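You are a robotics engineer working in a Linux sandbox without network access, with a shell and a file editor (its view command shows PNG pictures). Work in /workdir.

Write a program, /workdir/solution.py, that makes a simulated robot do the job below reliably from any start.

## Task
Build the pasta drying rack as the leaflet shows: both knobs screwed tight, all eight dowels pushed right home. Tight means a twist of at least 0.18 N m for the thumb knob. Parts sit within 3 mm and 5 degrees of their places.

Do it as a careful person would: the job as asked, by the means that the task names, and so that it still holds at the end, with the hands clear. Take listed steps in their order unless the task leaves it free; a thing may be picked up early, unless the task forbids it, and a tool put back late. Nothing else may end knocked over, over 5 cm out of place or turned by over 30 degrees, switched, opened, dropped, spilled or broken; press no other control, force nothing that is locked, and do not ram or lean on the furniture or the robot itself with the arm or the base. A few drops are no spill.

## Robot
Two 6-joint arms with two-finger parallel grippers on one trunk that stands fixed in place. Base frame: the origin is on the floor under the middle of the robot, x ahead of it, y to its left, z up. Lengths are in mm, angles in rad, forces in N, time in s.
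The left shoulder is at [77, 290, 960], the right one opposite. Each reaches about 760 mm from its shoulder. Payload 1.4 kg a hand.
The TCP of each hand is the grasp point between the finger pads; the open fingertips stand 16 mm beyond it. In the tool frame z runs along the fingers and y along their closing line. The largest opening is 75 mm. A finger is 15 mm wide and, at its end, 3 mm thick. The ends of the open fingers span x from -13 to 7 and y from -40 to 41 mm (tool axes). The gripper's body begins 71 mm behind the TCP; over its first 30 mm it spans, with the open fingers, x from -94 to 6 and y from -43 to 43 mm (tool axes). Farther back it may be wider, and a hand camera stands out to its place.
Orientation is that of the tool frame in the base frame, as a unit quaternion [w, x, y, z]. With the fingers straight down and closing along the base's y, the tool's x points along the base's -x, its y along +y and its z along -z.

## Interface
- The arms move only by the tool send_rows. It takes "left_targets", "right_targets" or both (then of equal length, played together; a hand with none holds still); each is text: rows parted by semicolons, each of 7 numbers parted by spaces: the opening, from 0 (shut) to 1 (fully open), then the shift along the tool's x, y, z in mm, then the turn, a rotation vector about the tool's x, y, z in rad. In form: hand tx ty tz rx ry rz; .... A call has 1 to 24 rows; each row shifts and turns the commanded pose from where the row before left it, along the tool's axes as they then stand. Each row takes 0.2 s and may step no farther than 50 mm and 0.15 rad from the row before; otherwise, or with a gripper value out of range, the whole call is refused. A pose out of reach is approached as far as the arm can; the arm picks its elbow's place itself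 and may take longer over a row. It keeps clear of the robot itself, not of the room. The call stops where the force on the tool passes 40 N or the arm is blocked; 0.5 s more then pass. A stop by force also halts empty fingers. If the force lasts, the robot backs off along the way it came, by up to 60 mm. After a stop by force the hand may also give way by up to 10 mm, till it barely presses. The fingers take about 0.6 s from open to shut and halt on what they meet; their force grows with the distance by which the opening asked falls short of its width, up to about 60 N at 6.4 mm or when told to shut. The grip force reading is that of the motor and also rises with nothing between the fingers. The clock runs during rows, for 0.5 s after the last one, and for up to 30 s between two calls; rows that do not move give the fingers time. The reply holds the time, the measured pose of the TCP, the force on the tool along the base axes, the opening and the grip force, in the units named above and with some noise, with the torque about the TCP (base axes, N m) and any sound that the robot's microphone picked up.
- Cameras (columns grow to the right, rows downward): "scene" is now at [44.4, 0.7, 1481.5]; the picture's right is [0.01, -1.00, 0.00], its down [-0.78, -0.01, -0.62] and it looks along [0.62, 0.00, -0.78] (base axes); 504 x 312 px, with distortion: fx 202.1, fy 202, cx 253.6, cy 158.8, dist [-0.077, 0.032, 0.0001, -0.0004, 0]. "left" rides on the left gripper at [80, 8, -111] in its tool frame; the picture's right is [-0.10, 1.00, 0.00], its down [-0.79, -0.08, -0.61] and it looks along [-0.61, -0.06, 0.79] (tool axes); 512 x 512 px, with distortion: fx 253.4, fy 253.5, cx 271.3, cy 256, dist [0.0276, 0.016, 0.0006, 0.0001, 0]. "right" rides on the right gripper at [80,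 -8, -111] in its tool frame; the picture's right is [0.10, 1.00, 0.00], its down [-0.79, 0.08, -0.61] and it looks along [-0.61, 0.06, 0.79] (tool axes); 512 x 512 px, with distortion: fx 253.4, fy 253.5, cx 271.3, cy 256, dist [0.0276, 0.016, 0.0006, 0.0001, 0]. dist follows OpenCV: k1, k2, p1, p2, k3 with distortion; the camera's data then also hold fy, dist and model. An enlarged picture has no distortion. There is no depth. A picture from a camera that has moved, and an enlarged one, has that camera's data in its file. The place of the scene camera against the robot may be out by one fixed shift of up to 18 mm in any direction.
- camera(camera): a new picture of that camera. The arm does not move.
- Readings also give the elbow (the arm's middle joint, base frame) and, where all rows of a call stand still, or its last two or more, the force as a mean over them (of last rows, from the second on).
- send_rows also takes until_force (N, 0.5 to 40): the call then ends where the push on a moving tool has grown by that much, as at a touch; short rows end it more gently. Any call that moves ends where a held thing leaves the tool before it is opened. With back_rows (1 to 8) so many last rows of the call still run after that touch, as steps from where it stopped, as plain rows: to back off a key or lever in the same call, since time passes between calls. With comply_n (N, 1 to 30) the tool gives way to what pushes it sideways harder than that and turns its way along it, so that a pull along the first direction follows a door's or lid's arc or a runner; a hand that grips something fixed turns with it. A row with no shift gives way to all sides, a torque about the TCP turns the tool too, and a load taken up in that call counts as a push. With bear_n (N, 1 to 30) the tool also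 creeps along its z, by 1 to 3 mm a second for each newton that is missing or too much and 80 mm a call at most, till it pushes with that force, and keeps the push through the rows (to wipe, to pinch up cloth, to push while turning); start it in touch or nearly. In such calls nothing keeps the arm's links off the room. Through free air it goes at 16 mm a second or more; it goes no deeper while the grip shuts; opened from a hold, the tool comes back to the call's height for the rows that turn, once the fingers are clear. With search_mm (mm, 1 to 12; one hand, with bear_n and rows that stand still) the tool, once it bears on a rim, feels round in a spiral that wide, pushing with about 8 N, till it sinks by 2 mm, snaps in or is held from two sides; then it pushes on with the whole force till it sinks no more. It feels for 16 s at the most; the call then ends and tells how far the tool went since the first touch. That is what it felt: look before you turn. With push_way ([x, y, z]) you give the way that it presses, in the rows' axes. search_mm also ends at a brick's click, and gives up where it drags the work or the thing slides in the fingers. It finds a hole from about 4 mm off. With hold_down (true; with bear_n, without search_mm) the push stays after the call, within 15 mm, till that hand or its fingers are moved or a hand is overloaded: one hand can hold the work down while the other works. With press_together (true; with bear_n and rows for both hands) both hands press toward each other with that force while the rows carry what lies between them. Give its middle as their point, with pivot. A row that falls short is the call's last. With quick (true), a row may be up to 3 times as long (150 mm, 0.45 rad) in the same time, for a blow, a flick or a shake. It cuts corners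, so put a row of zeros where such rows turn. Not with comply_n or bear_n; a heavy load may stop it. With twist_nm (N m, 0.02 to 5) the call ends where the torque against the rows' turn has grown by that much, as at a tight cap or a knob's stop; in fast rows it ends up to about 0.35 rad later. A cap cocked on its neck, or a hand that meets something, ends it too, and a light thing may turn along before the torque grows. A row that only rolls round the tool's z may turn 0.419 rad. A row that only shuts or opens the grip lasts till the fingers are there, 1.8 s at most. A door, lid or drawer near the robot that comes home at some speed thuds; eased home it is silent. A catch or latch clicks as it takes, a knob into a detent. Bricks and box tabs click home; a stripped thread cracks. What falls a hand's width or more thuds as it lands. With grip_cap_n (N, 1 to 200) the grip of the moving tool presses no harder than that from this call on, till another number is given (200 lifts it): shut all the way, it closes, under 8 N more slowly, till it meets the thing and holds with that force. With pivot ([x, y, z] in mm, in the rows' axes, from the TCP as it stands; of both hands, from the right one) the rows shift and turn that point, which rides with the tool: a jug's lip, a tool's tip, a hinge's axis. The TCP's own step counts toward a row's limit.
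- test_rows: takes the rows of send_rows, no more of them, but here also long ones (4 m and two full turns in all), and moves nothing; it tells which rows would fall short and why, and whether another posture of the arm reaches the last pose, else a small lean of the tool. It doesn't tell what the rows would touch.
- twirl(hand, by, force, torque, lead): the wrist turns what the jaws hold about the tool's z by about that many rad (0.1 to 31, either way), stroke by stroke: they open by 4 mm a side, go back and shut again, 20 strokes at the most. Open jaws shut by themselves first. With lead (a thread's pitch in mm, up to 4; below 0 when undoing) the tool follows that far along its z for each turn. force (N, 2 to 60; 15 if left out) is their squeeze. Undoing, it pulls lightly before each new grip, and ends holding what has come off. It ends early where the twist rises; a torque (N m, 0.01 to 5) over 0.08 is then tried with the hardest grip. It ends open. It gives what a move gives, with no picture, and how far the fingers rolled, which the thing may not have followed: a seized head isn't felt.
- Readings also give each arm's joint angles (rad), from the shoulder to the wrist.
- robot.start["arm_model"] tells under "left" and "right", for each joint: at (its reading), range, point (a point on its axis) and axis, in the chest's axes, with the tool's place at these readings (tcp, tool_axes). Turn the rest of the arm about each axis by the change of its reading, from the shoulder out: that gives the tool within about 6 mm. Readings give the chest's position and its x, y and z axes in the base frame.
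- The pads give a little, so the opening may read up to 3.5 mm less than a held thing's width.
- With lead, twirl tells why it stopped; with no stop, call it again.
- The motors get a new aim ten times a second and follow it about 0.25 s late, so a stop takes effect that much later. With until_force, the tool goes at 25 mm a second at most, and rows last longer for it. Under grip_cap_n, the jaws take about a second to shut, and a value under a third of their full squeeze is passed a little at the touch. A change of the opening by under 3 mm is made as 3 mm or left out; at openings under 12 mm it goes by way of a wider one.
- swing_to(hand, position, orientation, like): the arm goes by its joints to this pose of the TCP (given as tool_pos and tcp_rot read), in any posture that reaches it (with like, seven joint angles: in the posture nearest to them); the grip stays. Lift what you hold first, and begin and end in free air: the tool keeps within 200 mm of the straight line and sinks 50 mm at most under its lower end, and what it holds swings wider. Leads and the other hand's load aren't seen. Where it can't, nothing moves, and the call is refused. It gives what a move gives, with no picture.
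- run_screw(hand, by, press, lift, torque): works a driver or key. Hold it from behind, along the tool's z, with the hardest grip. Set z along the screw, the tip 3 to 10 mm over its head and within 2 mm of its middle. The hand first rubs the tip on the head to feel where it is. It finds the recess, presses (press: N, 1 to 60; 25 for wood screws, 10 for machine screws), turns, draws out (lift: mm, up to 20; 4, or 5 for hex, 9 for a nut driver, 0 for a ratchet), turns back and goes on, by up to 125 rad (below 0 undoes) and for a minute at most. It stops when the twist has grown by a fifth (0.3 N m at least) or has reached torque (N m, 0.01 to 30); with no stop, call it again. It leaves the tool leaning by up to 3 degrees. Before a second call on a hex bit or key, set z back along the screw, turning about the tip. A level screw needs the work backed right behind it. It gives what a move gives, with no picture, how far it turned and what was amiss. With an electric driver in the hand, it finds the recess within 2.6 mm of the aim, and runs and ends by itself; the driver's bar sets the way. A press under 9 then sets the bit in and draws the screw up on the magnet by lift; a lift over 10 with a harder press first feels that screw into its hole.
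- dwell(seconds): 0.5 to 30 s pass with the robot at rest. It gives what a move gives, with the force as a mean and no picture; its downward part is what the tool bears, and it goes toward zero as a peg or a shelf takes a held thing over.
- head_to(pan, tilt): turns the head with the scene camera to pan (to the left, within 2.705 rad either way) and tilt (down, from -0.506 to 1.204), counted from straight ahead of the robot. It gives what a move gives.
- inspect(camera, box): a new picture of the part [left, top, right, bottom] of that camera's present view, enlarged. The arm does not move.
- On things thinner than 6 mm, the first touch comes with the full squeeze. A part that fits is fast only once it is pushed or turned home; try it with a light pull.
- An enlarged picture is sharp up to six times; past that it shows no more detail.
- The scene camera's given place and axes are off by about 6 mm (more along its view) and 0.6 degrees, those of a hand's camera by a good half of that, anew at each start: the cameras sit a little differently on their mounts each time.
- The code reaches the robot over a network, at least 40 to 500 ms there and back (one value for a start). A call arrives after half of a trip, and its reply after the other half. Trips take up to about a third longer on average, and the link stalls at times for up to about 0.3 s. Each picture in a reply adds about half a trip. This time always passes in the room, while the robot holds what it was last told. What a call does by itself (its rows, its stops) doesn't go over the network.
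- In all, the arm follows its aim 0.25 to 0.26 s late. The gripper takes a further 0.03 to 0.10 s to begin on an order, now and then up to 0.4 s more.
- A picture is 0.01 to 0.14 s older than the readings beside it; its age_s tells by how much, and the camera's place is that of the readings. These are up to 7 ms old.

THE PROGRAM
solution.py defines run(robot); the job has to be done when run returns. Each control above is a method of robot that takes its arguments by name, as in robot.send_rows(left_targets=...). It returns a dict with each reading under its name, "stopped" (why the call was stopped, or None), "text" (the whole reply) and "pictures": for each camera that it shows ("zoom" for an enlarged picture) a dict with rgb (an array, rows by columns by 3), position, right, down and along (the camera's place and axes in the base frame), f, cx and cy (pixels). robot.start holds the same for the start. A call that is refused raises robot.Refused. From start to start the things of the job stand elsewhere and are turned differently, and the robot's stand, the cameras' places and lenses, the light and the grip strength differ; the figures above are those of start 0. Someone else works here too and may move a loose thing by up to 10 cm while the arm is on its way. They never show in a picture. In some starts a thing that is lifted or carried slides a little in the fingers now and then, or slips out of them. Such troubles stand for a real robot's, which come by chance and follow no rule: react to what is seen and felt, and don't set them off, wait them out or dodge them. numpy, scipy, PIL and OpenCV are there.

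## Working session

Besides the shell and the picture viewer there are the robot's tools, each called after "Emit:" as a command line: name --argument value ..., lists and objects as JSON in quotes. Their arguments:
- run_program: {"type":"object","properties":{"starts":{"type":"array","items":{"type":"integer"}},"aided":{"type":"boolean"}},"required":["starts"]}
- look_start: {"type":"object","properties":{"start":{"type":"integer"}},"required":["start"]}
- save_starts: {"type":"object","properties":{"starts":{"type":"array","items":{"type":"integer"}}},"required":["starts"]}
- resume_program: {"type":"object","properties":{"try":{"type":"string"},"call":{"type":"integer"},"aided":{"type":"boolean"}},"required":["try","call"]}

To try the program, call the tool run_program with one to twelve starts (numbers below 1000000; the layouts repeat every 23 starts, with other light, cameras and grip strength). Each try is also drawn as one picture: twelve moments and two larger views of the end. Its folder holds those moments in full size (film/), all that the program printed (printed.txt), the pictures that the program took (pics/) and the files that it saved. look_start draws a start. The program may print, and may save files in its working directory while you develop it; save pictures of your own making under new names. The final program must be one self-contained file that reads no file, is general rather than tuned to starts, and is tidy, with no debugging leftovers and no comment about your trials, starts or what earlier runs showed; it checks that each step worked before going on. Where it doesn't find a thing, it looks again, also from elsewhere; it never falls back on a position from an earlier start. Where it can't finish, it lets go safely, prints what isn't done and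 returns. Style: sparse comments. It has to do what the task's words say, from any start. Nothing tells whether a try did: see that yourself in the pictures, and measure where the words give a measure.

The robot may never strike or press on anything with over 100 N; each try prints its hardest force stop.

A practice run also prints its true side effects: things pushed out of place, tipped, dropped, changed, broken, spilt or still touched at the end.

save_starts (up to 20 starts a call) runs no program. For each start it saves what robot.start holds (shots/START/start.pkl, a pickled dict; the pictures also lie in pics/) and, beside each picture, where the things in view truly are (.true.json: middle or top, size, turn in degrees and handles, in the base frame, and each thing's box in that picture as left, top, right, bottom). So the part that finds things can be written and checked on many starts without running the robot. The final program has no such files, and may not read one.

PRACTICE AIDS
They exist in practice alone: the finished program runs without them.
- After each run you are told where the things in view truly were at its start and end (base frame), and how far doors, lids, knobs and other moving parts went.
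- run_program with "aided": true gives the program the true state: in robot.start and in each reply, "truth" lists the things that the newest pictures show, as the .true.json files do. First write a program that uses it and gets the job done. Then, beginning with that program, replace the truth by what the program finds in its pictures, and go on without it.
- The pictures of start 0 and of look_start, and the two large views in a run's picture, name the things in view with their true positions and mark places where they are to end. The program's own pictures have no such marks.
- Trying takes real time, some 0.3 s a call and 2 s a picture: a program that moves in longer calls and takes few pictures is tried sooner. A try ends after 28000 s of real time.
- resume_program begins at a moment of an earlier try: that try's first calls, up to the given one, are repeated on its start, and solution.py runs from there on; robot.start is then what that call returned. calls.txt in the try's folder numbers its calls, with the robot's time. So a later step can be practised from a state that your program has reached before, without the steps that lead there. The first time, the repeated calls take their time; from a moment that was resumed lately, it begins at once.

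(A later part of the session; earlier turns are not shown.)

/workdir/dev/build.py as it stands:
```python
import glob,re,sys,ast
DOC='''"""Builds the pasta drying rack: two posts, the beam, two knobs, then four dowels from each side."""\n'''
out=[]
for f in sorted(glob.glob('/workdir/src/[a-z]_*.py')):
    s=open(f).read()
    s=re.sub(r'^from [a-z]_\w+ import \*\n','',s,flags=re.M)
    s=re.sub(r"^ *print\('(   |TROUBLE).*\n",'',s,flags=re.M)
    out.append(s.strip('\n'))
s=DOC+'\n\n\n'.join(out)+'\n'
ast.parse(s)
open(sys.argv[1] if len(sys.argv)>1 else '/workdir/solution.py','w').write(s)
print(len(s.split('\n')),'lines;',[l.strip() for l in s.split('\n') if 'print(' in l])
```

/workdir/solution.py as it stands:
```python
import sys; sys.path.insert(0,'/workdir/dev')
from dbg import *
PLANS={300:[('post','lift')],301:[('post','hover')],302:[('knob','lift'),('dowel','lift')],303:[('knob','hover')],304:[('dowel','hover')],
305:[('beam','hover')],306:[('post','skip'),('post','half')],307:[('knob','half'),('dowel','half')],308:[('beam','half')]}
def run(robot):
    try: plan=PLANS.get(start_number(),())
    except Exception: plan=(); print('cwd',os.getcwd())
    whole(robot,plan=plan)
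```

Emit:
run_program --starts '[246,247,248,300,301,302,303,304,305,306,307,308]' --aided true

```text
start 246: the program ran to its end; ended at 1764 s after 1413 calls; force stops 0; side effects: none; picture: runs/059_start246/film.png
truly, at the start (base frame, mm): pasta rack foot middle [561.0, -14.0, 762.0], turned -90.0 degrees; pasta rack post middle [641.0, -143.0, 864.0], turned -90.0 degrees; pasta rack post middle [641.0, -223.0, 864.0], turned -90.0 degrees; pasta rack beam middle [450.0, 131.0, 767.0], turned 74.0 degrees; drying dowel middle [426.0, 286.0, 766.0], turned -180.0 degrees; drying dowel middle [466.0, 286.0, 766.0], turned -180.0 degrees; drying dowel middle [506.0, 286.0, 766.0], turned -180.0 degrees; drying dowel middle [546.0, 286.0, 766.0], turned -180.0 degrees; drying dowel middle [427.0, -314.0, 766.0], turned -180.0 degrees; drying dowel middle [467.0, -314.0, 766.0], turned -180.0 degrees; drying dowel middle [507.0, -314.0, 766.0], turned -180.0 degrees; drying dowel middle [547.0, -314.0, 766.0], turned -180.0 degrees; thumb knob middle [539.0, -116.0, 760.0], turned 31.0 degrees; thumb knob middle [400.0, -175.0, 760.0], turned -119.0 degrees
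truly, at the end (base frame, mm): pasta rack foot middle [463.0, -15.0, 762.0], turned -91.0 degrees; pasta rack post middle [563.0, -17.0, 866.0], turned -93.0 degrees; pasta rack post middle [363.0, -13.0, 866.0], turned -93.0 degrees; pasta rack beam middle [462.0, -16.0, 957.0], turned 89.0 degrees; drying dowel middle [527.0, 60.0, 955.0], turned 173.0 degrees; drying dowel middle [485.0, 61.0, 955.0], turned 174.0 degrees; drying dowel middle [444.0, 62.0, 955.0], turned 94.0 degrees; drying dowel middle [401.0, 63.0, 955.0], turned 91.0 degrees; drying dowel middle [524.0, -94.0, 955.0], turned 4.0 degrees; drying dowel middle [482.0, -94.0, 954.0], turned 5.0 degrees; drying dowel middle [440.0, -93.0, 955.0], turned 74.0 degrees; drying dowel middle [398.0, -92.0, 955.0], turned 4.0 degrees; thumb knob middle [363.0, -13.0, 980.0], turned -100.0 degrees; thumb knob middle [563.0, -17.0, 980.0], turned 124.0 degrees
The rack is built; the knobs took 0.39 and 0.35 N m.
FINISHED call 1412 t 1754.1
FINISHED truth lean [-1. -1.] knobs z [980.0, 980.0] side [0.1 0.1 1.1 0.1 0.9 0.9 0.9 0.9] out [ 1.  1.  1.  0. -1.  0.  1.  1.] z [-2. -2. -2. -2. -2. -3. -2. -2.]

start 247: the program ran to its end; ended at 1852 s after 1243 calls; force stops 0; side effects: none; picture: runs/059_start247/film.png
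truly, at the start (base frame, mm): pasta rack foot middle [518.0, 87.0, 762.0], turned -103.0 degrees; pasta rack post middle [646.0, -51.0, 864.0], turned -91.0 degrees; pasta rack post middle [645.0, -131.0, 864.0], turned -91.0 degrees; pasta rack beam middle [569.0, 235.0, 767.0], turned -91.0 degrees; drying dowel middle [436.0, 382.0, 766.0], turned 179.0 degrees; drying dowel middle [476.0, 382.0, 766.0], turned 179.0 degrees; drying dowel middle [516.0, 381.0, 766.0], turned 179.0 degrees; drying dowel middle [556.0, 381.0, 766.0], turned 179.0 degrees; drying dowel middle [429.0, -218.0, 766.0], turned 179.0 degrees; drying dowel middle [469.0, -218.0, 766.0], turned 179.0 degrees; drying dowel middle [509.0, -219.0, 766.0], turned 179.0 degrees; drying dowel middle [549.0, -219.0, 766.0], turned 179.0 degrees; thumb knob middle [563.0, -88.0, 760.0], turned 27.0 degrees; thumb knob middle [410.0, -38.0, 760.0], turned -175.0 degrees; yellow t-shirt middle [660.0, -497.0, 772.0], its own corners (two of the hem, then the upper outer ends) [[665.0, -576.0, 741.0], [656.0, -504.0, 741.0], [759.0, -448.0, 741.0], [584.0, -552.0, 741.0]], the middle of its top edge [683.0, -413.0, 745.0], 20% lying open
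truly, at the end (base frame, mm): pasta rack foot middle [465.0, 73.0, 762.0], turned -91.0 degrees; pasta rack post middle [565.0, 71.0, 866.0], turned -92.0 degrees; pasta rack post middle [365.0, 74.0, 866.0], turned -3.0 degrees; pasta rack beam middle [465.0, 72.0, 957.0], turned -91.0 degrees; drying dowel middle [529.0, 149.0, 955.0], turned 177.0 degrees; drying dowel middle [486.0, 149.0, 955.0], turned 176.0 degrees; drying dowel middle [445.0, 150.0, 955.0], turned 174.0 degrees; drying dowel middle [404.0, 150.0, 955.0], turned 174.0 degrees; drying dowel middle [527.0, -6.0, 955.0], turned 4.0 degrees; drying dowel middle [485.0, -5.0, 955.0], turned 4.0 degrees; drying dowel middle [443.0, -5.0, 955.0], turned 6.0 degrees; drying dowel middle [402.0, -5.0, 955.0], turned 87.0 degrees; thumb knob middle [365.0, 74.0, 980.0], turned -84.0 degrees; thumb knob middle [565.0, 71.0, 980.0], turned 17.0 degrees; yellow t-shirt middle [660.0, -497.0, 772.0], its own corners (two of the hem, then the upper outer ends) [[665.0, -576.0, 741.0], [656.0, -504.0, 741.0], [759.0, -448.0, 741.0], [584.0, -552.0, 741.0]], the middle of its top edge [683.0, -413.0, 745.0], 20% lying open
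The rack is built; the knobs took 0.40 and 0.34 N m.
FINISHED call 1242 t 1840.8
FINISHED truth lean [ 0. -1.] knobs z [980.0, 980.0] side [-0.3 -1.3 -0.3  0.7  0.3  0.2  0.3  1.3] out [ 1.  0.  1. -0. -0. -0.  0.  1.] z [-2. -2. -2. -2. -2. -2. -2. -2.]

start 248: the program ran to its end; ended at 1595 s after 1333 calls; force stops 0; side effects: none; picture: runs/059_start248/film.png
truly, at the start (base frame, mm): pasta rack foot middle [533.0, 8.0, 762.0], turned -87.0 degrees; pasta rack post middle [592.0, -159.0, 864.0], turned -90.0 degrees; pasta rack post middle [593.0, -239.0, 864.0], turned -90.0 degrees; pasta rack beam middle [413.0, 148.0, 767.0], turned -87.0 degrees; drying dowel middle [375.0, 270.0, 766.0], turned -180.0 degrees; drying dowel middle [415.0, 270.0, 766.0], turned -180.0 degrees; drying dowel middle [455.0, 270.0, 766.0], turned -180.0 degrees; drying dowel middle [495.0, 271.0, 766.0], turned -180.0 degrees; drying dowel middle [378.0, -330.0, 766.0], turned -180.0 degrees; drying dowel middle [418.0, -330.0, 766.0], turned -180.0 degrees; drying dowel middle [458.0, -330.0, 766.0], turned -180.0 degrees; drying dowel middle [498.0, -329.0, 766.0], turned -180.0 degrees; thumb knob middle [524.0, -200.0, 760.0], turned -137.0 degrees; thumb knob middle [346.0, -157.0, 760.0], turned -175.0 degrees; blue work board middle [492.0, -29.0, 754.0], turned -90.0 degrees
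truly, at the end (base frame, mm): pasta rack foot middle [422.0, -4.0, 762.0], turned -91.0 degrees; pasta rack post middle [522.0, -6.0, 866.0], turned -92.0 degrees; pasta rack post middle [322.0, -3.0, 866.0], turned -93.0 degrees; pasta rack beam middle [422.0, -5.0, 957.0], turned -91.0 degrees; drying dowel middle [488.0, 71.0, 955.0], turned 173.0 degrees; drying dowel middle [444.0, 72.0, 955.0], turned 174.0 degrees; drying dowel middle [403.0, 73.0, 955.0], turned 94.0 degrees; drying dowel middle [361.0, 73.0, 955.0], turned 91.0 degrees; drying dowel middle [484.0, -83.0, 955.0], turned 4.0 degrees; drying dowel middle [442.0, -82.0, 955.0], turned 87.0 degrees; drying dowel middle [400.0, -82.0, 955.0], turned 41.0 degrees; drying dowel middle [357.0, -81.0, 955.0], turned 4.0 degrees; thumb knob middle [322.0, -3.0, 980.0], turned 123.0 degrees; thumb knob middle [522.0, -6.0, 980.0], turned -21.0 degrees; checked towel middle [624.0, 520.0, 764.0], its own corners [[522.0, 606.0, 745.0], [599.0, 526.0, 741.0], [743.0, 528.0, 741.0], [658.0, 412.0, 742.0]], 16% lying open; yellow t-shirt middle [610.0, -597.0, 772.0], its own corners (two of the hem, then the upper outer ends) [[615.0, -676.0, 741.0], [606.0, -604.0, 741.0], [709.0, -548.0, 741.0], [534.0, -652.0, 741.0]], the middle of its top edge [633.0, -513.0, 745.0], 20% lying open
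The rack is built; the knobs took 0.36 and 0.41 N m.
FINISHED call 1332 t 1585.5
FINISHED truth lean [ 0. -1.] knobs z [980.0, 980.0] side [ 2.1  0.1  1.1  1.1 -0.1 -0.1 -0.1 -1.1] out [-0.  0.  1.  0.  0. -0.  0. -0.] z [-2. -2. -2. -2. -2. -2. -2. -2.]

start 300: the program ran to its end; ended at 1952 s after 1302 calls; force stops 0; side effects: none; picture: runs/059_start300/film.png
truly, at the start (base frame, mm): pasta rack foot middle [526.0, 108.0, 762.0], turned -90.0 degrees; pasta rack post middle [606.0, -22.0, 864.0], turned -90.0 degrees; pasta rack post middle [606.0, -102.0, 864.0], turned -90.0 degrees; pasta rack beam middle [525.0, 263.0, 767.0], turned -90.0 degrees; drying dowel middle [390.0, 408.0, 766.0], turned -180.0 degrees; drying dowel middle [430.0, 408.0, 766.0], turned -180.0 degrees; drying dowel middle [470.0, 408.0, 766.0], turned -180.0 degrees; drying dowel middle [510.0, 408.0, 766.0], turned -180.0 degrees; drying dowel middle [391.0, -192.0, 766.0], turned -180.0 degrees; drying dowel middle [431.0, -192.0, 766.0], turned -180.0 degrees; drying dowel middle [471.0, -192.0, 766.0], turned -180.0 degrees; drying dowel middle [511.0, -192.0, 766.0], turned -180.0 degrees; thumb knob middle [542.0, -51.0, 760.0], turned -103.0 degrees; thumb knob middle [386.0, 14.0, 760.0], turned -91.0 degrees; yellow t-shirt middle [611.0, -447.0, 772.0], its own corners (two of the hem, then the upper outer ends) [[615.0, -526.0, 741.0], [607.0, -454.0, 741.0], [709.0, -398.0, 741.0], [534.0, -502.0, 741.0]], the middle of its top edge [633.0, -363.0, 745.0], 20% lying open
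truly, at the end (base frame, mm): pasta rack foot middle [519.0, 112.0, 762.0], turned -97.0 degrees; pasta rack post middle [618.0, 101.0, 866.0], turned -99.0 degrees; pasta rack post middle [420.0, 124.0, 866.0], turned -9.0 degrees; pasta rack beam middle [519.0, 112.0, 957.0], turned -96.0 degrees; drying dowel middle [591.0, 182.0, 954.0], turned 171.0 degrees; drying dowel middle [548.0, 187.0, 955.0], turned 172.0 degrees; drying dowel middle [506.0, 191.0, 954.0], turned 169.0 degrees; drying dowel middle [465.0, 196.0, 955.0], turned 168.0 degrees; drying dowel middle [573.0, 28.0, 955.0], turned -4.0 degrees; drying dowel middle [531.0, 33.0, 955.0], turned -2.0 degrees; drying dowel middle [489.0, 38.0, 955.0], turned -5.0 degrees; drying dowel middle [448.0, 42.0, 955.0], turned -1.0 degrees; thumb knob middle [420.0, 124.0, 980.0], turned 88.0 degrees; thumb knob middle [618.0, 101.0, 980.0], turned 132.0 degrees; yellow t-shirt middle [611.0, -447.0, 772.0], its own corners (two of the hem, then the upper outer ends) [[615.0, -526.0, 741.0], [607.0, -454.0, 741.0], [709.0, -398.0, 741.0], [534.0, -502.0, 741.0]], the middle of its top edge [633.0, -363.0, 745.0], 20% lying open
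DROP post at [ 602.19 -104.7   900.1 ] call 86
TROUBLE Trouble('the right arm did not arrive: None')
The rack is built; the knobs took 0.44 and 0.44 N m.
FINISHED call 1301 t 1941.0
FINISHED truth lean [0. 0.] knobs z [980.0, 980.0] side [ 0.5 -0.8 -0.9 -0.3  0.3 -0.  -0.3  0.5] out [ 1.  1. -0.  0.  0.  0. -0.  1.] z [-3. -2. -3. -2. -2. -2. -2. -2.]

start 301: the program ran to its end; ended at 456 s after 670 calls; force stops 0; side effects: pasta post on the floor; picture: runs/059_start301/film.png
truly, at the start (base frame, mm): pasta rack foot middle [517.0, 82.0, 762.0], turned -89.0 degrees; pasta rack post middle [599.0, -47.0, 864.0], turned -89.0 degrees; pasta rack post middle [600.0, -127.0, 864.0], turned -89.0 degrees; pasta rack beam middle [475.0, 221.0, 767.0], turned 103.0 degrees; drying dowel middle [377.0, 380.0, 766.0], turned -179.0 degrees; drying dowel middle [417.0, 380.0, 766.0], turned -179.0 degrees; drying dowel middle [457.0, 381.0, 766.0], turned -179.0 degrees; drying dowel middle [497.0, 382.0, 766.0], turned -179.0 degrees; drying dowel middle [387.0, -220.0, 766.0], turned -179.0 degrees; drying dowel middle [427.0, -220.0, 766.0], turned -179.0 degrees; drying dowel middle [467.0, -219.0, 766.0], turned -179.0 degrees; drying dowel middle [507.0, -218.0, 766.0], turned -179.0 degrees; thumb knob middle [531.0, -36.0, 760.0], turned -146.0 degrees; thumb knob middle [349.0, -90.0, 760.0], turned -6.0 degrees; blue work board middle [497.0, 82.0, 754.0], turned -89.0 degrees; yellow t-shirt middle [610.0, -497.0, 772.0], its own corners (two of the hem, then the upper outer ends) [[615.0, -576.0, 741.0], [606.0, -504.0, 741.0], [709.0, -448.0, 741.0], [534.0, -552.0, 741.0]], the middle of its top edge [633.0, -413.0, 745.0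], 20% lying open
truly, at the end (base frame, mm): pasta rack foot middle [451.0, 70.0, 762.0], turned -90.0 degrees; pasta rack post middle [351.0, 69.0, 866.0], turned -90.0 degrees; pasta rack post middle [304.0, -325.0, 12.0], turned -173.0 degrees; pasta rack beam middle [475.0, 221.0, 767.0], turned 103.0 degrees; drying dowel middle [377.0, 380.0, 766.0], turned -179.0 degrees; drying dowel middle [417.0, 380.0, 766.0], turned -179.0 degrees; drying dowel middle [457.0, 381.0, 766.0], turned -179.0 degrees; drying dowel middle [497.0, 382.0, 766.0], turned -179.0 degrees; drying dowel middle [387.0, -220.0, 766.0], turned -179.0 degrees; drying dowel middle [427.0, -220.0, 766.0], turned -179.0 degrees; drying dowel middle [467.0, -219.0, 766.0], turned -179.0 degrees; drying dowel middle [507.0, -218.0, 766.0], turned -179.0 degrees; thumb knob middle [531.0, -36.0, 760.0], turned -146.0 degrees; thumb knob middle [349.0, -90.0, 760.0], turned -6.0 degrees; yellow t-shirt middle [610.0, -497.0, 772.0], its own corners (two of the hem, then the upper outer ends) [[615.0, -576.0, 741.0], [606.0, -504.0, 741.0], [709.0, -448.0, 741.0], [534.0, -552.0, 741.0]], the middle of its top edge [633.0, -413.0, 745.0], 20% lying open
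DROP post at [420.48  75.11 907.71] call 87
TROUBLE Trouble('the post slipped out of the fingers')
TROUBLE Trouble('no post lies where a hand can take it')
TROUBLE Trouble('no post lies where a hand can take it')
TROUBLE Trouble('no post lies where a hand can take it')
TROUBLE Trouble('no post lies where a hand can take it')
TROUBLE Trouble('no post lies where a hand can take it')
TROUBLE Trouble('no post lies where a hand can take it')
TROUBLE Trouble('no post lies where a hand can take it')
Traceback (most recent call last):

start 302: the program ran to its end; ended at 1626 s after 1415 calls; force stops 0; side effects: none; picture: runs/059_start302/film.png
truly, at the start (base frame, mm): pasta rack foot middle [479.0, 9.0, 762.0], turned 91.0 degrees; pasta rack post middle [528.0, -114.0, 864.0], turned -91.0 degrees; pasta rack post middle [527.0, -194.0, 864.0], turned -91.0 degrees; pasta rack beam middle [473.0, 132.0, 767.0], turned -83.0 degrees; drying dowel middle [320.0, 319.0, 766.0], turned 179.0 degrees; drying dowel middle [360.0, 318.0, 766.0], turned 179.0 degrees; drying dowel middle [400.0, 318.0, 766.0], turned 179.0 degrees; drying dowel middle [440.0, 317.0, 766.0], turned 179.0 degrees; drying dowel middle [311.0, -281.0, 766.0], turned 179.0 degrees; drying dowel middle [351.0, -282.0, 766.0], turned 179.0 degrees; drying dowel middle [391.0, -282.0, 766.0], turned 179.0 degrees; drying dowel middle [431.0, -283.0, 766.0], turned 179.0 degrees; thumb knob middle [453.0, -104.0, 760.0], turned 93.0 degrees; thumb knob middle [218.0, -111.0, 748.0], turned -69.0 degrees; blue work board middle [430.0, 17.0, 754.0], turned -91.0 degrees
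truly, at the end (base frame, mm): pasta rack foot middle [433.0, 1.0, 762.0], turned 88.0 degrees; pasta rack post middle [333.0, 5.0, 866.0], turned -4.0 degrees; pasta rack post middle [532.0, -3.0, 866.0], turned -94.0 degrees; pasta rack beam middle [432.0, 1.0, 957.0], turned -92.0 degrees; drying dowel middle [372.0, 80.0, 955.0], turned 178.0 degrees; drying dowel middle [498.0, 76.0, 954.0], turned 173.0 degrees; drying dowel middle [455.0, 78.0, 955.0], turned 173.0 degrees; drying dowel middle [414.0, 79.0, 954.0], turned 172.0 degrees; drying dowel middle [492.0, -79.0, 955.0], turned 3.0 degrees; drying dowel middle [450.0, -77.0, 955.0], turned 56.0 degrees; drying dowel middle [409.0, -76.0, 955.0], turned 50.0 degrees; drying dowel middle [367.0, -74.0, 955.0], turned 90.0 degrees; thumb knob middle [532.0, -3.0, 980.0], turned -115.0 degrees; thumb knob middle [333.0, 5.0, 980.0], turned -104.0 degrees; yellow t-shirt middle [560.0, -547.0, 772.0], its own corners (two of the hem, then the upper outer ends) [[565.0, -626.0, 741.0], [556.0, -554.0, 741.0], [659.0, -498.0, 741.0], [484.0, -602.0, 741.0]], the middle of its top edge [583.0, -463.0, 745.0], 20% lying open; checked towel middle [575.0, 570.0, 764.0], its own corners [[472.0, 656.0, 745.0], [549.0, 576.0, 741.0], [693.0, 578.0, 741.0], [609.0, 462.0, 742.0]], 16% lying open
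DROP knob at [443.76 -96.63 804.71] call 308
TROUBLE Trouble('the knob slipped out of the fingers')
DROP dowel at [303.49 323.39 814.41] call 697
TROUBLE Trouble('the dowel slipped out of the fingers')
The rack is built; the knobs took 0.34 and 0.41 N m.
FINISHED call 1414 t 1616.1
FINISHED truth lean [-1.  0.] knobs z [980.0, 980.0] side [ 1.4  0.4  1.4  1.3 -1.3 -1.4 -0.4 -0.4] out [-1.  0.  1.  1.  2.  1.  0. -1.] z [-3. -2. -3. -2. -2. -2. -2. -2.]

start 303: the program ran to its end; ended at 1210 s after 1269 calls; force stops 0; side effects: pasta knob is still touched; picture: runs/059_start303/film.png
truly, at the start (base frame, mm): pasta rack foot middle [519.0, 50.0, 762.0], turned -82.0 degrees; pasta rack post middle [645.0, -110.0, 864.0], turned -91.0 degrees; pasta rack post middle [644.0, -190.0, 864.0], turned -91.0 degrees; pasta rack beam middle [569.0, 176.0, 767.0], turned -91.0 degrees; drying dowel middle [436.0, 323.0, 766.0], turned 179.0 degrees; drying dowel middle [476.0, 322.0, 766.0], turned 179.0 degrees; drying dowel middle [516.0, 321.0, 766.0], turned 179.0 degrees; drying dowel middle [556.0, 321.0, 766.0], turned 179.0 degrees; drying dowel middle [428.0, -277.0, 766.0], turned 179.0 degrees; drying dowel middle [468.0, -278.0, 766.0], turned 179.0 degrees; drying dowel middle [508.0, -278.0, 766.0], turned 179.0 degrees; drying dowel middle [548.0, -279.0, 766.0], turned 179.0 degrees; thumb knob middle [570.0, -139.0, 760.0], turned -84.0 degrees; thumb knob middle [447.0, -125.0, 760.0], turned 82.0 degrees; blue work board middle [547.0, 21.0, 754.0], turned -91.0 degrees; yellow t-shirt middle [660.0, -547.0, 772.0], its own corners (two of the hem, then the upper outer ends) [[665.0, -626.0, 741.0], [656.0, -554.0,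 741.0], [759.0, -498.0, 741.0], [584.0, -602.0, 741.0]], the middle of its top edge [683.0, -463.0, 745.0], 20% lying open
truly, at the end (base frame, mm): pasta rack foot middle [459.0, 15.0, 762.0], turned -87.0 degrees; pasta rack post middle [559.0, 20.0, 866.0], turned -88.0 degrees; pasta rack post middle [359.0, 10.0, 866.0], turned -86.0 degrees; pasta rack beam middle [459.0, 15.0, 957.0], turned -87.0 degrees; drying dowel middle [436.0, 323.0, 766.0], turned 179.0 degrees; drying dowel middle [476.0, 322.0, 766.0], turned 179.0 degrees; drying dowel middle [516.0, 322.0, 766.0], turned 179.0 degrees; drying dowel middle [556.0, 321.0, 766.0], turned 179.0 degrees; drying dowel middle [428.0, -277.0, 766.0], turned 179.0 degrees; drying dowel middle [468.0, -278.0, 766.0], turned 179.0 degrees; drying dowel middle [508.0, -278.0, 766.0], turned 179.0 degrees; drying dowel middle [548.0, -279.0, 766.0], turned 179.0 degrees; thumb knob middle [562.0, 16.0, 1005.0], turned -33.0 degrees; thumb knob middle [559.0, 20.0, 986.0], turned 145.0 degrees; blue work board middle [547.0, 21.0, 754.0], turned -91.0 degrees; pasta rack leaflet middle [847.0, 215.0, 873.0], turned -93.0 degrees
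TROUBLE Trouble('the beam is not where it was')
DROP knob at [ 557.81   14.23 1016.55] call 367
TROUBLE Trouble('the knob slipped out of the fingers')
TROUBLE Trouble('the knob would not take the thread')
TROUBLE Trouble('the knob would not take the thread')
TROUBLE Trouble('the knob would not take the thread')
TROUBLE Trouble('the knob would not take the thread')
TROUBLE Trouble('the knob would not take the thread')
TROUBLE Trouble('the knob would not take the thread')
Traceback (most recent call last):

start 304: the program ran to its end; ended at 1565 s after 1394 calls; force stops 0; side effects: none; picture: runs/059_start304/film.png
truly, at the start (base frame, mm): pasta rack foot middle [458.0, 6.0, 762.0], turned -90.0 degrees; pasta rack post middle [537.0, -125.0, 864.0], turned -90.0 degrees; pasta rack post middle [536.0, -205.0, 864.0], turned -90.0 degrees; pasta rack beam middle [328.0, 109.0, 767.0], turned 91.0 degrees; drying dowel middle [326.0, 307.0, 766.0], turned 180.0 degrees; drying dowel middle [366.0, 307.0, 766.0], turned 180.0 degrees; drying dowel middle [406.0, 306.0, 766.0], turned 180.0 degrees; drying dowel middle [446.0, 306.0, 766.0], turned 180.0 degrees; drying dowel middle [321.0, -293.0, 766.0], turned 180.0 degrees; drying dowel middle [361.0, -293.0, 766.0], turned 180.0 degrees; drying dowel middle [401.0, -294.0, 766.0], turned 180.0 degrees; drying dowel middle [441.0, -294.0, 766.0], turned 180.0 degrees; thumb knob middle [485.0, -128.0, 760.0], turned -44.0 degrees; thumb knob middle [351.0, -100.0, 760.0], turned -19.0 degrees; blue work board middle [438.0, 6.0, 754.0], turned -90.0 degrees
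truly, at the end (base frame, mm): pasta rack foot middle [423.0, 4.0, 762.0], turned -90.0 degrees; pasta rack post middle [323.0, 4.0, 866.0], turned -2.0 degrees; pasta rack post middle [523.0, 5.0, 866.0], turned -92.0 degrees; pasta rack beam middle [422.0, 5.0, 957.0], turned 90.0 degrees; drying dowel middle [358.0, 82.0, 955.0], turned -177.0 degrees; drying dowel middle [485.0, 82.0, 954.0], turned 175.0 degrees; drying dowel middle [443.0, 82.0, 955.0], turned 175.0 degrees; drying dowel middle [400.0, 82.0, 955.0], turned 176.0 degrees; drying dowel middle [485.0, -73.0, 955.0], turned 5.0 degrees; drying dowel middle [443.0, -73.0, 955.0], turned 92.0 degrees; drying dowel middle [401.0, -73.0, 955.0], turned 47.0 degrees; drying dowel middle [360.0, -73.0, 955.0], turned 10.0 degrees; thumb knob middle [323.0, 4.0, 980.0], turned -156.0 degrees; thumb knob middle [523.0, 5.0, 980.0], turned 153.0 degrees; yellow t-shirt middle [560.0, -547.0, 772.0], its own corners (two of the hem, then the upper outer ends) [[565.0, -626.0, 741.0], [556.0, -554.0, 741.0], [659.0, -498.0, 741.0], [484.0, -602.0, 741.0]], the middle of its top edge [583.0, -463.0, 745.0], 20% lying open; checked towel middle [575.0, 570.0, 764.0], its own corners [[472.0, 656.0, 745.0], [549.0, 576.0, 741.0], [693.0, 578.0, 741.0], [609.0, 462.0, 742.0]], 16% lying open
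DROP dowel at [483.67 123.71 958.25] call 627
TROUBLE Trouble('the dowel slipped out of the fingers')
TROUBLE Trouble('the dowel is not where it was')
TROUBLE Trouble('the dowel is not where it was')
TROUBLE Trouble('the dowel is not where it was')
TROUBLE Trouble('the dowel is not where it was')
TROUBLE Trouble('the dowel is not where it was')
TROUBLE Trouble('the dowel is not where it was')
The rack is built; the knobs took 0.35 and 0.35 N m.
FINISHED call 1393 t 1556.6
FINISHED truth lean [-1.  1.] knobs z [980.0, 980.0] side [-0.7 -0.7 -1.7 -1.7  0.7  0.7  0.7  1.7] out [ 1.  0. -0. -1.  0.  1.  1.  2.] z [-3. -2. -2. -2. -2. -2. -2. -2.]

start 305: the program ran to its end; ended at 701 s after 688 calls; force stops 0; side effects: none; picture: runs/059_start305/film.png
truly, at the start (base frame, mm): pasta rack foot middle [466.0, 126.0, 762.0], turned 106.0 degrees; pasta rack post middle [580.0, -43.0, 864.0], turned -91.0 degrees; pasta rack post middle [578.0, -123.0, 864.0], turned -91.0 degrees; pasta rack beam middle [469.0, 266.0, 767.0], turned 92.0 degrees; drying dowel middle [372.0, 390.0, 766.0], turned 179.0 degrees; drying dowel middle [412.0, 389.0, 766.0], turned 179.0 degrees; drying dowel middle [452.0, 389.0, 766.0], turned 179.0 degrees; drying dowel middle [492.0, 388.0, 766.0], turned 179.0 degrees; drying dowel middle [362.0, -210.0, 766.0], turned 179.0 degrees; drying dowel middle [402.0, -211.0, 766.0], turned 179.0 degrees; drying dowel middle [442.0, -211.0, 766.0], turned 179.0 degrees; drying dowel middle [482.0, -212.0, 766.0], turned 179.0 degrees; thumb knob middle [524.0, -63.0, 760.0], turned -65.0 degrees; thumb knob middle [341.0, -67.0, 760.0], turned 37.0 degrees; blue work board middle [482.0, 88.0, 754.0], turned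 -91.0 degrees; yellow t-shirt middle [611.0, -497.0, 772.0], its own corners (two of the hem, then the upper outer ends) [[615.0, -576.0, 741.0], [607.0, -504.0, 741.0], [709.0, -448.0, 741.0], [534.0, -552.0, 741.0]], the middle of its top edge [633.0, -413.0, 745.0], 20% lying open
truly, at the end (base frame, mm): pasta rack foot middle [409.0, 49.0, 762.0], turned 88.0 degrees; pasta rack post middle [509.0, 46.0, 866.0], turned -92.0 degrees; pasta rack post middle [309.0, 52.0, 866.0], turned -92.0 degrees; pasta rack beam middle [409.0, 48.0, 957.0], turned 88.0 degrees; drying dowel middle [372.0, 390.0, 766.0], turned 179.0 degrees; drying dowel middle [412.0, 389.0, 766.0], turned 179.0 degrees; drying dowel middle [452.0, 389.0, 766.0], turned 179.0 degrees; drying dowel middle [492.0, 388.0, 766.0], turned 179.0 degrees; drying dowel middle [362.0, -210.0, 766.0], turned 179.0 degrees; drying dowel middle [402.0, -211.0, 766.0], turned 179.0 degrees; drying dowel middle [442.0, -211.0, 766.0], turned 179.0 degrees; drying dowel middle [482.0, -212.0, 766.0], turned 179.0 degrees; thumb knob middle [524.0, -63.0, 760.0], turned -65.0 degrees; thumb knob middle [341.0, -67.0, 760.0], turned 37.0 degrees; yellow t-shirt middle [611.0, -497.0, 772.0], its own corners (two of the hem, then the upper outer ends) [[615.0, -576.0, 741.0], [607.0, -504.0, 741.0], [709.0, -448.0, 741.0], [534.0, -552.0, 741.0]], the middle of its top edge [633.0, -413.0, 745.0], 20% lying open; checked towel middle [624.0, 621.0, 764.0], its own corners [[522.0, 707.0, 745.0], [599.0, 627.0, 741.0], [742.0, 629.0, 741.0], [658.0, 512.0, 742.0]], 16% lying open
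DROP beam at [ 408.1    46.44 1021.57] call 258
TROUBLE Trouble('the beam slipped out of the fingers')
TROUBLE Trouble('no beam lies where a hand can take it')
TROUBLE Trouble('no beam lies where a hand can take it')
TROUBLE Trouble('no beam lies where a hand can take it')
TROUBLE Trouble('no beam lies where a hand can take it')
TROUBLE Trouble('no beam lies where a hand can take it')
TROUBLE Trouble('no beam lies where a hand can take it')
Traceback (most recent call last):

start 306: the program ran to its end; ended at 1543 s after 1333 calls; force stops 0; side effects: none; picture: runs/059_start306/film.png
truly, at the start (base frame, mm): pasta rack foot middle [460.0, 38.0, 762.0], turned -90.0 degrees; pasta rack post middle [541.0, -91.0, 864.0], turned -90.0 degrees; pasta rack post middle [541.0, -171.0, 864.0], turned -90.0 degrees; pasta rack beam middle [459.0, 193.0, 767.0], turned -90.0 degrees; drying dowel middle [323.0, 337.0, 766.0], turned -180.0 degrees; drying dowel middle [363.0, 338.0, 766.0], turned -180.0 degrees; drying dowel middle [403.0, 338.0, 766.0], turned -180.0 degrees; drying dowel middle [443.0, 338.0, 766.0], turned -180.0 degrees; drying dowel middle [327.0, -263.0, 766.0], turned -180.0 degrees; drying dowel middle [367.0, -262.0, 766.0], turned -180.0 degrees; drying dowel middle [407.0, -262.0, 766.0], turned -180.0 degrees; drying dowel middle [447.0, -262.0, 766.0], turned -180.0 degrees; thumb knob middle [445.0, -124.0, 760.0], turned 164.0 degrees; thumb knob middle [303.0, -111.0, 760.0], turned -24.0 degrees; blue work board middle [440.0, 38.0, 754.0], turned -90.0 degrees
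truly, at the end (base frame, mm): pasta rack foot middle [409.0, 25.0, 762.0], turned -92.0 degrees; pasta rack post middle [309.0, 28.0, 866.0], turned -4.0 degrees; pasta rack post middle [509.0, 22.0, 866.0], turned -93.0 degrees; pasta rack beam middle [409.0, 25.0, 957.0], turned -91.0 degrees; drying dowel middle [474.0, 101.0, 954.0], turned 173.0 degrees; drying dowel middle [431.0, 102.0, 954.0], turned 173.0 degrees; drying dowel middle [389.0, 103.0, 954.0], turned 174.0 degrees; drying dowel middle [348.0, 104.0, 954.0], turned 173.0 degrees; drying dowel middle [470.0, -54.0, 955.0], turned 4.0 degrees; drying dowel middle [428.0, -53.0, 955.0], turned 62.0 degrees; drying dowel middle [386.0, -52.0, 955.0], turned 91.0 degrees; drying dowel middle [344.0, -51.0, 955.0], turned 91.0 degrees; thumb knob middle [309.0, 28.0, 980.0], turned 62.0 degrees; thumb knob middle [509.0, 22.0, 980.0], turned 126.0 degrees; yellow t-shirt middle [560.0, -547.0, 772.0], its own corners (two of the hem, then the upper outer ends) [[565.0, -626.0, 741.0], [556.0, -554.0, 741.0], [659.0, -498.0, 741.0], [484.0, -602.0, 741.0]], the middle of its top edge [583.0, -463.0, 745.0], 20% lying open; checked towel middle [575.0, 570.0, 764.0], its own corners [[472.0, 656.0, 745.0], [549.0, 576.0, 741.0], [693.0, 578.0, 741.0], [609.0, 462.0, 742.0]], 16% lying open
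DROP post at [430.45 -39.08 901.49] call 210
The rack is built; the knobs took 0.35 and 0.41 N m.
FINISHED call 1332 t 1534.0
FINISHED truth lean [0. 0.] knobs z [980.0, 980.0] side [-0.4 -1.4 -1.4 -0.4  0.4  0.4  0.4  0.4] out [1. 1. 0. 0. 0. 0. 1. 1.] z [-3. -3. -3. -3. -2. -2. -2. -2.]

start 307: the program ran to its end; ended at 1500 s after 1280 calls; force stops 0; side effects: none; picture: runs/059_start307/film.png
truly, at the start (base frame, mm): pasta rack foot middle [436.0, 90.0, 762.0], turned 80.0 degrees; pasta rack post middle [592.0, -51.0, 864.0], turned -89.0 degrees; pasta rack post middle [594.0, -131.0, 864.0], turned -89.0 degrees; pasta rack beam middle [505.0, 232.0, 767.0], turned -89.0 degrees; drying dowel middle [366.0, 374.0, 766.0], turned -179.0 degrees; drying dowel middle [406.0, 375.0, 766.0], turned -179.0 degrees; drying dowel middle [446.0, 376.0, 766.0], turned -179.0 degrees; drying dowel middle [486.0, 377.0, 766.0], turned -179.0 degrees; drying dowel middle [381.0, -226.0, 766.0], turned -179.0 degrees; drying dowel middle [421.0, -225.0, 766.0], turned -179.0 degrees; drying dowel middle [461.0, -224.0, 766.0], turned -179.0 degrees; drying dowel middle [501.0, -223.0, 766.0], turned -179.0 degrees; thumb knob middle [483.0, -98.0, 760.0], turned -112.0 degrees; thumb knob middle [347.0, -65.0, 760.0], turned 54.0 degrees; blue work board middle [489.0, 77.0, 754.0], turned -89.0 degrees; yellow t-shirt middle [610.0, -497.0, 772.0], its own corners (two of the hem, then the upper outer ends) [[615.0, -576.0, 741.0], [606.0, -504.0, 741.0], [709.0, -448.0, 741.0], [534.0, -552.0, 741.0]], the middle of its top edge [633.0, -413.0, 745.0], 20% lying open
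truly, at the end (base frame, mm): pasta rack foot middle [424.0, 71.0, 762.0], turned 94.0 degrees; pasta rack post middle [523.0, 79.0, 866.0], turned -88.0 degrees; pasta rack post middle [324.0, 63.0, 866.0], turned -88.0 degrees; pasta rack beam middle [424.0, 71.0, 957.0], turned -85.0 degrees; drying dowel middle [355.0, 142.0, 955.0], turned -177.0 degrees; drying dowel middle [481.0, 153.0, 955.0], turned 179.0 degrees; drying dowel middle [439.0, 149.0, 955.0], turned 180.0 degrees; drying dowel middle [397.0, 146.0, 955.0], turned 180.0 degrees; drying dowel middle [493.0, -1.0, 955.0], turned 9.0 degrees; drying dowel middle [451.0, -5.0, 955.0], turned 69.0 degrees; drying dowel middle [409.0, -8.0, 955.0], turned 97.0 degrees; drying dowel middle [368.0, -11.0, 955.0], turned 90.0 degrees; thumb knob middle [523.0, 79.0, 980.0], turned 120.0 degrees; thumb knob middle [324.0, 63.0, 980.0], turned 133.0 degrees; yellow t-shirt middle [610.0, -497.0, 772.0], its own corners (two of the hem, then the upper outer ends) [[615.0, -576.0, 741.0], [606.0, -504.0, 741.0], [709.0, -448.0, 741.0], [534.0, -552.0, 741.0]], the middle of its top edge [633.0, -413.0, 745.0], 20% lying open; checked towel middle [625.0, 620.0, 764.0], its own corners [[522.0, 706.0, 745.0], [599.0, 626.0, 741.0], [743.0, 628.0, 741.0], [659.0, 512.0, 742.0]], 16% lying open
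DROP knob at [434.01   9.48 969.01] call 306
TROUBLE Trouble('the knob slipped out of the fingers')
DROP dowel at [420.4  291.44 911.89] call 673
TROUBLE Trouble('the dowel slipped out of the fingers')
The rack is built; the knobs took 0.32 and 0.36 N m.
FINISHED call 1279 t 1490.8
FINISHED truth lean [0. 0.] knobs z [980.0, 980.0] side [ 0.3  0.1  0.  -0.2  0.1 -0.1 -0.2  0.7] out [ 0. -0. -0. -1.  0.  1.  1.  0.] z [-2. -2. -2. -2. -2. -2. -2. -2.]

start 308: the program ran to its end; ended at 445 s after 354 calls; force stops 0; side effects: none; picture: runs/059_start308/film.png
truly, at the start (base frame, mm): pasta rack foot middle [554.0, 34.0, 762.0], turned 106.0 degrees; pasta rack post middle [653.0, -115.0, 864.0], turned -90.0 degrees; pasta rack post middle [652.0, -195.0, 864.0], turned -90.0 degrees; pasta rack beam middle [545.0, 196.0, 767.0], turned -91.0 degrees; drying dowel middle [438.0, 315.0, 766.0], turned 180.0 degrees; drying dowel middle [478.0, 315.0, 766.0], turned 180.0 degrees; drying dowel middle [518.0, 315.0, 766.0], turned 180.0 degrees; drying dowel middle [558.0, 315.0, 766.0], turned 180.0 degrees; drying dowel middle [437.0, -285.0, 766.0], turned 180.0 degrees; drying dowel middle [477.0, -285.0, 766.0], turned 180.0 degrees; drying dowel middle [517.0, -285.0, 766.0], turned 180.0 degrees; drying dowel middle [557.0, -285.0, 766.0], turned 180.0 degrees; thumb knob middle [543.0, -125.0, 760.0], turned -90.0 degrees; thumb knob middle [378.0, -83.0, 755.0], turned 94.0 degrees; blue work board middle [553.0, 15.0, 754.0], turned -90.0 degrees
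truly, at the end (base frame, mm): pasta rack foot middle [465.0, 32.0, 762.0], turned 91.0 degrees; pasta rack post middle [565.0, 34.0, 866.0], turned -89.0 degrees; pasta rack post middle [365.0, 31.0, 866.0], turned -89.0 degrees; pasta rack beam middle [507.0, 117.0, 767.0], turned -88.0 degrees; drying dowel middle [438.0, 315.0, 766.0], turned 180.0 degrees; drying dowel middle [478.0, 315.0, 766.0], turned 180.0 degrees; drying dowel middle [518.0, 315.0, 766.0], turned 180.0 degrees; drying dowel middle [558.0, 315.0, 766.0], turned 180.0 degrees; drying dowel middle [437.0, -285.0, 766.0], turned 180.0 degrees; drying dowel middle [477.0, -285.0, 766.0], turned 180.0 degrees; drying dowel middle [517.0, -285.0, 766.0], turned 180.0 degrees; drying dowel middle [557.0, -285.0, 766.0], turned 180.0 degrees; thumb knob middle [543.0, -125.0, 760.0], turned -90.0 degrees; thumb knob middle [378.0, -83.0, 755.0], turned 94.0 degrees
DROP beam at [503.77 120.35 977.84] call 242
TROUBLE Trouble('the beam slipped out of the fingers')
TROUBLE Trouble('no beam lies where a hand can take it')
TROUBLE Trouble('no beam lies where a hand can take it')
TROUBLE Trouble('no beam lies where a hand can take it')
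TROUBLE Trouble('no beam lies where a hand can take it')
TROUBLE Trouble('no beam lies where a hand can take it')
TROUBLE Trouble('no beam lies where a hand can take it')
Traceback (most recent call last):
```

```bash
cd /workdir; python3 dev/build.py; grep -h ALONG runs/059*/log.txt | sort | uniq -c | head -50; echo; awk '/DROP/{f=1} f' runs/059_start308/log.txt | grep -v "^  fit" | head -30 | cut -c1-200; tail -12 runs/059_start308/log.txt | cut -c1-200
```

```text
2619 lines; ['print("The rack is built; the knobs took", " and ".join(f"{twist:.2f}" for twist in self.tight.values()), "N m.")', 'print("Not done: straightening a", " and a ".join(crooked))', 'print("While standing down:", trouble)', 'print(f"Stopped because {trouble}. Not done: {\', \'.join(left) or \'moving the hands clear\'}.")']
      1 ALONG beam 36 support 0.50 -> 0.92 moved [-0.3 -0.2 -0. ] 16.2s
      1 ALONG dowel 99 support 0.40 -> 0.40 moved [-0. -0.  0.] 5.0s
      1 ALONG dowel 99 support 0.44 -> 0.44 moved [ 0.  0. -0.] 2.5s
      1 ALONG dowel 99 support 0.44 -> 0.44 moved [ 0.  0. -0.] 4.0s
      1 ALONG dowel 99 support 0.44 -> 0.44 moved [ 0. -0. -0.] 1.7s
      1 ALONG dowel 99 support 0.44 -> 0.44 moved [ 0. -0. -0.] 4.3s
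      1 ALONG dowel 99 support 0.50 -> 0.50 moved [ 0.  0. -0.] 2.7s
      1 ALONG dowel 99 support 0.50 -> 0.50 moved [ 0.  0. -0.] 3.6s
      1 ALONG dowel 99 support 0.50 -> 0.50 moved [ 0. -0. -0.] 1.4s
      1 ALONG dowel 99 support 0.50 -> 0.50 moved [ 0. -0. -0.] 2.1s
      1 ALONG dowel 99 support 0.50 -> 0.50 moved [ 0.1  0.1 -0.2] 1.9s
      1 ALONG dowel 99 support 0.50 -> 0.50 moved [-0.  0. -0.] 1.2s
      2 ALONG dowel 99 support 0.50 -> 0.50 moved [-0.  0. -0.] 1.5s
      1 ALONG dowel 99 support 0.50 -> 0.50 moved [-0.  0. -0.] 1.9s
      1 ALONG dowel 99 support 0.50 -> 0.50 moved [-0.  0. -0.] 3.1s
      1 ALONG dowel 99 support 0.50 -> 0.50 moved [-0.  0. -0.] 4.3s
      1 ALONG dowel 99 support 0.50 -> 0.50 moved [-0.  0. -0.] 4.4s
      1 ALONG dowel 99 support 0.50 -> 0.50 moved [-0. -0. -0.] 2.1s
      1 ALONG dowel 99 support 0.51 -> 0.51 moved [ 0. -0. -0.] 3.4s
      1 ALONG dowel 99 support 0.51 -> 0.51 moved [ 0.1  0.  -0.1] 1.5s
      1 ALONG dowel 99 support 0.51 -> 0.51 moved [ 0.2  0.  -0. ] 4.9s
      1 ALONG dowel 99 support 0.51 -> 0.51 moved [-0.  0. -0.] 4.0s
      1 ALONG dowel 99 support 0.51 -> 0.51 moved [-0. -0.  0.] 2.4s
      1 ALONG dowel 99 support 0.51 -> 0.51 moved [-0. -0.  0.] 2.7s
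      1 ALONG dowel 99 support 0.52 -> 0.58 moved [ 0.  0. -0.] 2.2s
      1 ALONG dowel 99 support 0.56 -> 0.50 moved [ 0.2 -0.   0. ] 6.1s
      1 ALONG dowel 99 support 0.59 -> 0.61 moved [-0.1  0.   0. ] 2.5s
      1 ALONG dowel 99 support 0.61 -> 0.61 moved [ 0. -0.  0.] 1.7s
      1 ALONG dowel 99 support 0.61 -> 0.61 moved [ 0. -0.  0.] 1.9s
      1 ALONG dowel 99 support 0.61 -> 0.61 moved [ 0. -0.  0.] 2.4s
      1 ALONG dowel 99 support 0.61 -> 0.61 moved [ 0. -0.  0.] 2.7s
      1 ALONG dowel 99 support 0.61 -> 0.61 moved [ 0. -0.  0.] 6.3s
      1 ALONG dowel 99 support 0.61 -> 0.61 moved [ 0. -0. -0.] 3.5s
      1 ALONG dowel 99 support 0.61 -> 0.61 moved [ 0.1 -0.   0. ] 3.9s
      1 ALONG dowel 99 support 0.62 -> 0.62 moved [0. 0. 0.] 0.0s
      2 ALONG dowel 99 support 0.63 -> 0.63 moved [0. 0. 0.] 0.0s
      1 ALONG dowel 99 support 0.65 -> 0.65 moved [0. 0. 0.] 0.0s
      1 ALONG dowel 99 support 0.65 -> 0.65 moved [0. 0. 0.] 0.1s
      3 ALONG dowel 99 support 0.67 -> 0.67 moved [0. 0. 0.] 0.0s
      1 ALONG dowel 99 support 0.68 -> 0.68 moved [0. 0. 0.] 0.1s
      1 ALONG dowel 99 support 0.70 -> 0.70 moved [0. 0. 0.] 0.0s
      1 ALONG dowel 99 support 0.70 -> 0.70 moved [0. 0. 0.] 0.1s
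      2 ALONG dowel 99 support 0.72 -> 0.72 moved [0. 0. 0.] 0.1s
      1 ALONG dowel 99 support 0.73 -> 0.73 moved [0. 0. 0.] 0.1s
      1 ALONG dowel 99 support 0.74 -> 0.74 moved [0. 0. 0.] 0.0s
      3 ALONG dowel 99 support 0.74 -> 0.74 moved [0. 0. 0.] 0.1s
      1 ALONG dowel 99 support 0.75 -> 0.75 moved [0. 0. 0.] 0.0s
      1 ALONG dowel 99 support 0.75 -> 0.75 moved [0. 0. 0.] 0.1s
      1 ALONG dowel 99 support 0.75 -> 0.75 moved [0. 0. 0.] 0.2s
      1 ALONG post 36 support 0.37 -> 0.72 moved [  0.3  -1.7 -34.5] 4.0s

DROP beam at [503.77 120.35 977.84] call 242
  [243] HEARD ['heard: thud']
   at mind_grips:157 < drop:122 < arrive2:130 < set_beam:236 < step:89 call 244
TROUBLE Trouble('the beam slipped out of the fingers')
STEP recover [False] call 244 t 341 real 384
   sighting beam 0.77 8 False 0.91 157 [504.48 119.13 765.88] [-0. -0.  1.]
STEP set_beam [] call 264 t 346 real 407
   at fetch:164 < bring:55 < set_beam:235 < step:89 call 264
TROUBLE Trouble('no beam lies where a hand can take it')
STEP recover [False] call 264 t 346 real 413
   sighting beam 0.76 8 False 0.96 172 [502.36 120.24 769.23] [ 0.01 -0.11  0.99]
STEP set_beam [] call 282 t 346 real 445
   at fetch:164 < bring:55 < set_beam:235 < step:89 call 282
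TROUBLE Trouble('no beam lies where a hand can take it')
STEP recover [True] call 282 t 346 real 448
   sighting beam 0.76 8 False 0.9 158 [504.46 119.15 765.84] [-0. -0.  1.]
STEP set_beam [] call 300 t 346 real 470
   at fetch:164 < bring:55 < set_beam:235 < step:89 call 300
TROUBLE Trouble('no beam lies where a hand can take it')
STEP recover [False] call 300 t 346 real 474
   sighting beam 0.76 8 False 0.95 172 [502.33 120.17 769.47] [ 0.01 -0.11  0.99]
STEP set_beam [] call 318 t 346 real 493
   at fetch:164 < bring:55 < set_beam:235 < step:89 call 318
TROUBLE Trouble('no beam lies where a hand can take it')
STEP recover [False] call 318 t 346 real 494
   sighting beam 0.75 8 False 0.96 172 [502.86 120.34 768.67] [ 0.01 -0.11  0.99]
STEP set_beam [] call 336 t 346 real 516
   at fetch:164 < bring:55 < set_beam:235 < step:89 call 336
TROUBLE Trouble('no beam lies where a hand can take it')
STEP recover [False] call 336 t 346 real 521
    step(*arguments)
    ~~~~^^^^^^^^^^^^
  File "/workdir/dev/dbg.py", line 89, in step
    r=method(job,*a)
  File "/workdir/src/k_build.py", line 235, in set_beam
    feed = self.bring([self.beam], BEAM_GRIPS, self.foot, [(0, BEAM_SEAT)])
  File "/workdir/src/k_build.py", line 55, in bring
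    self.fetch(bodies, grips, goals)
    ~~~~~~~~~~^^^^^^^^^^^^^^^^^^^^^^
  File "/workdir/src/i_hand.py", line 164, in fetch
    raise Trouble(f"no {bodies[0].name} lies where a hand can take it")
g_motion.Trouble: no beam lies where a hand can take it
```

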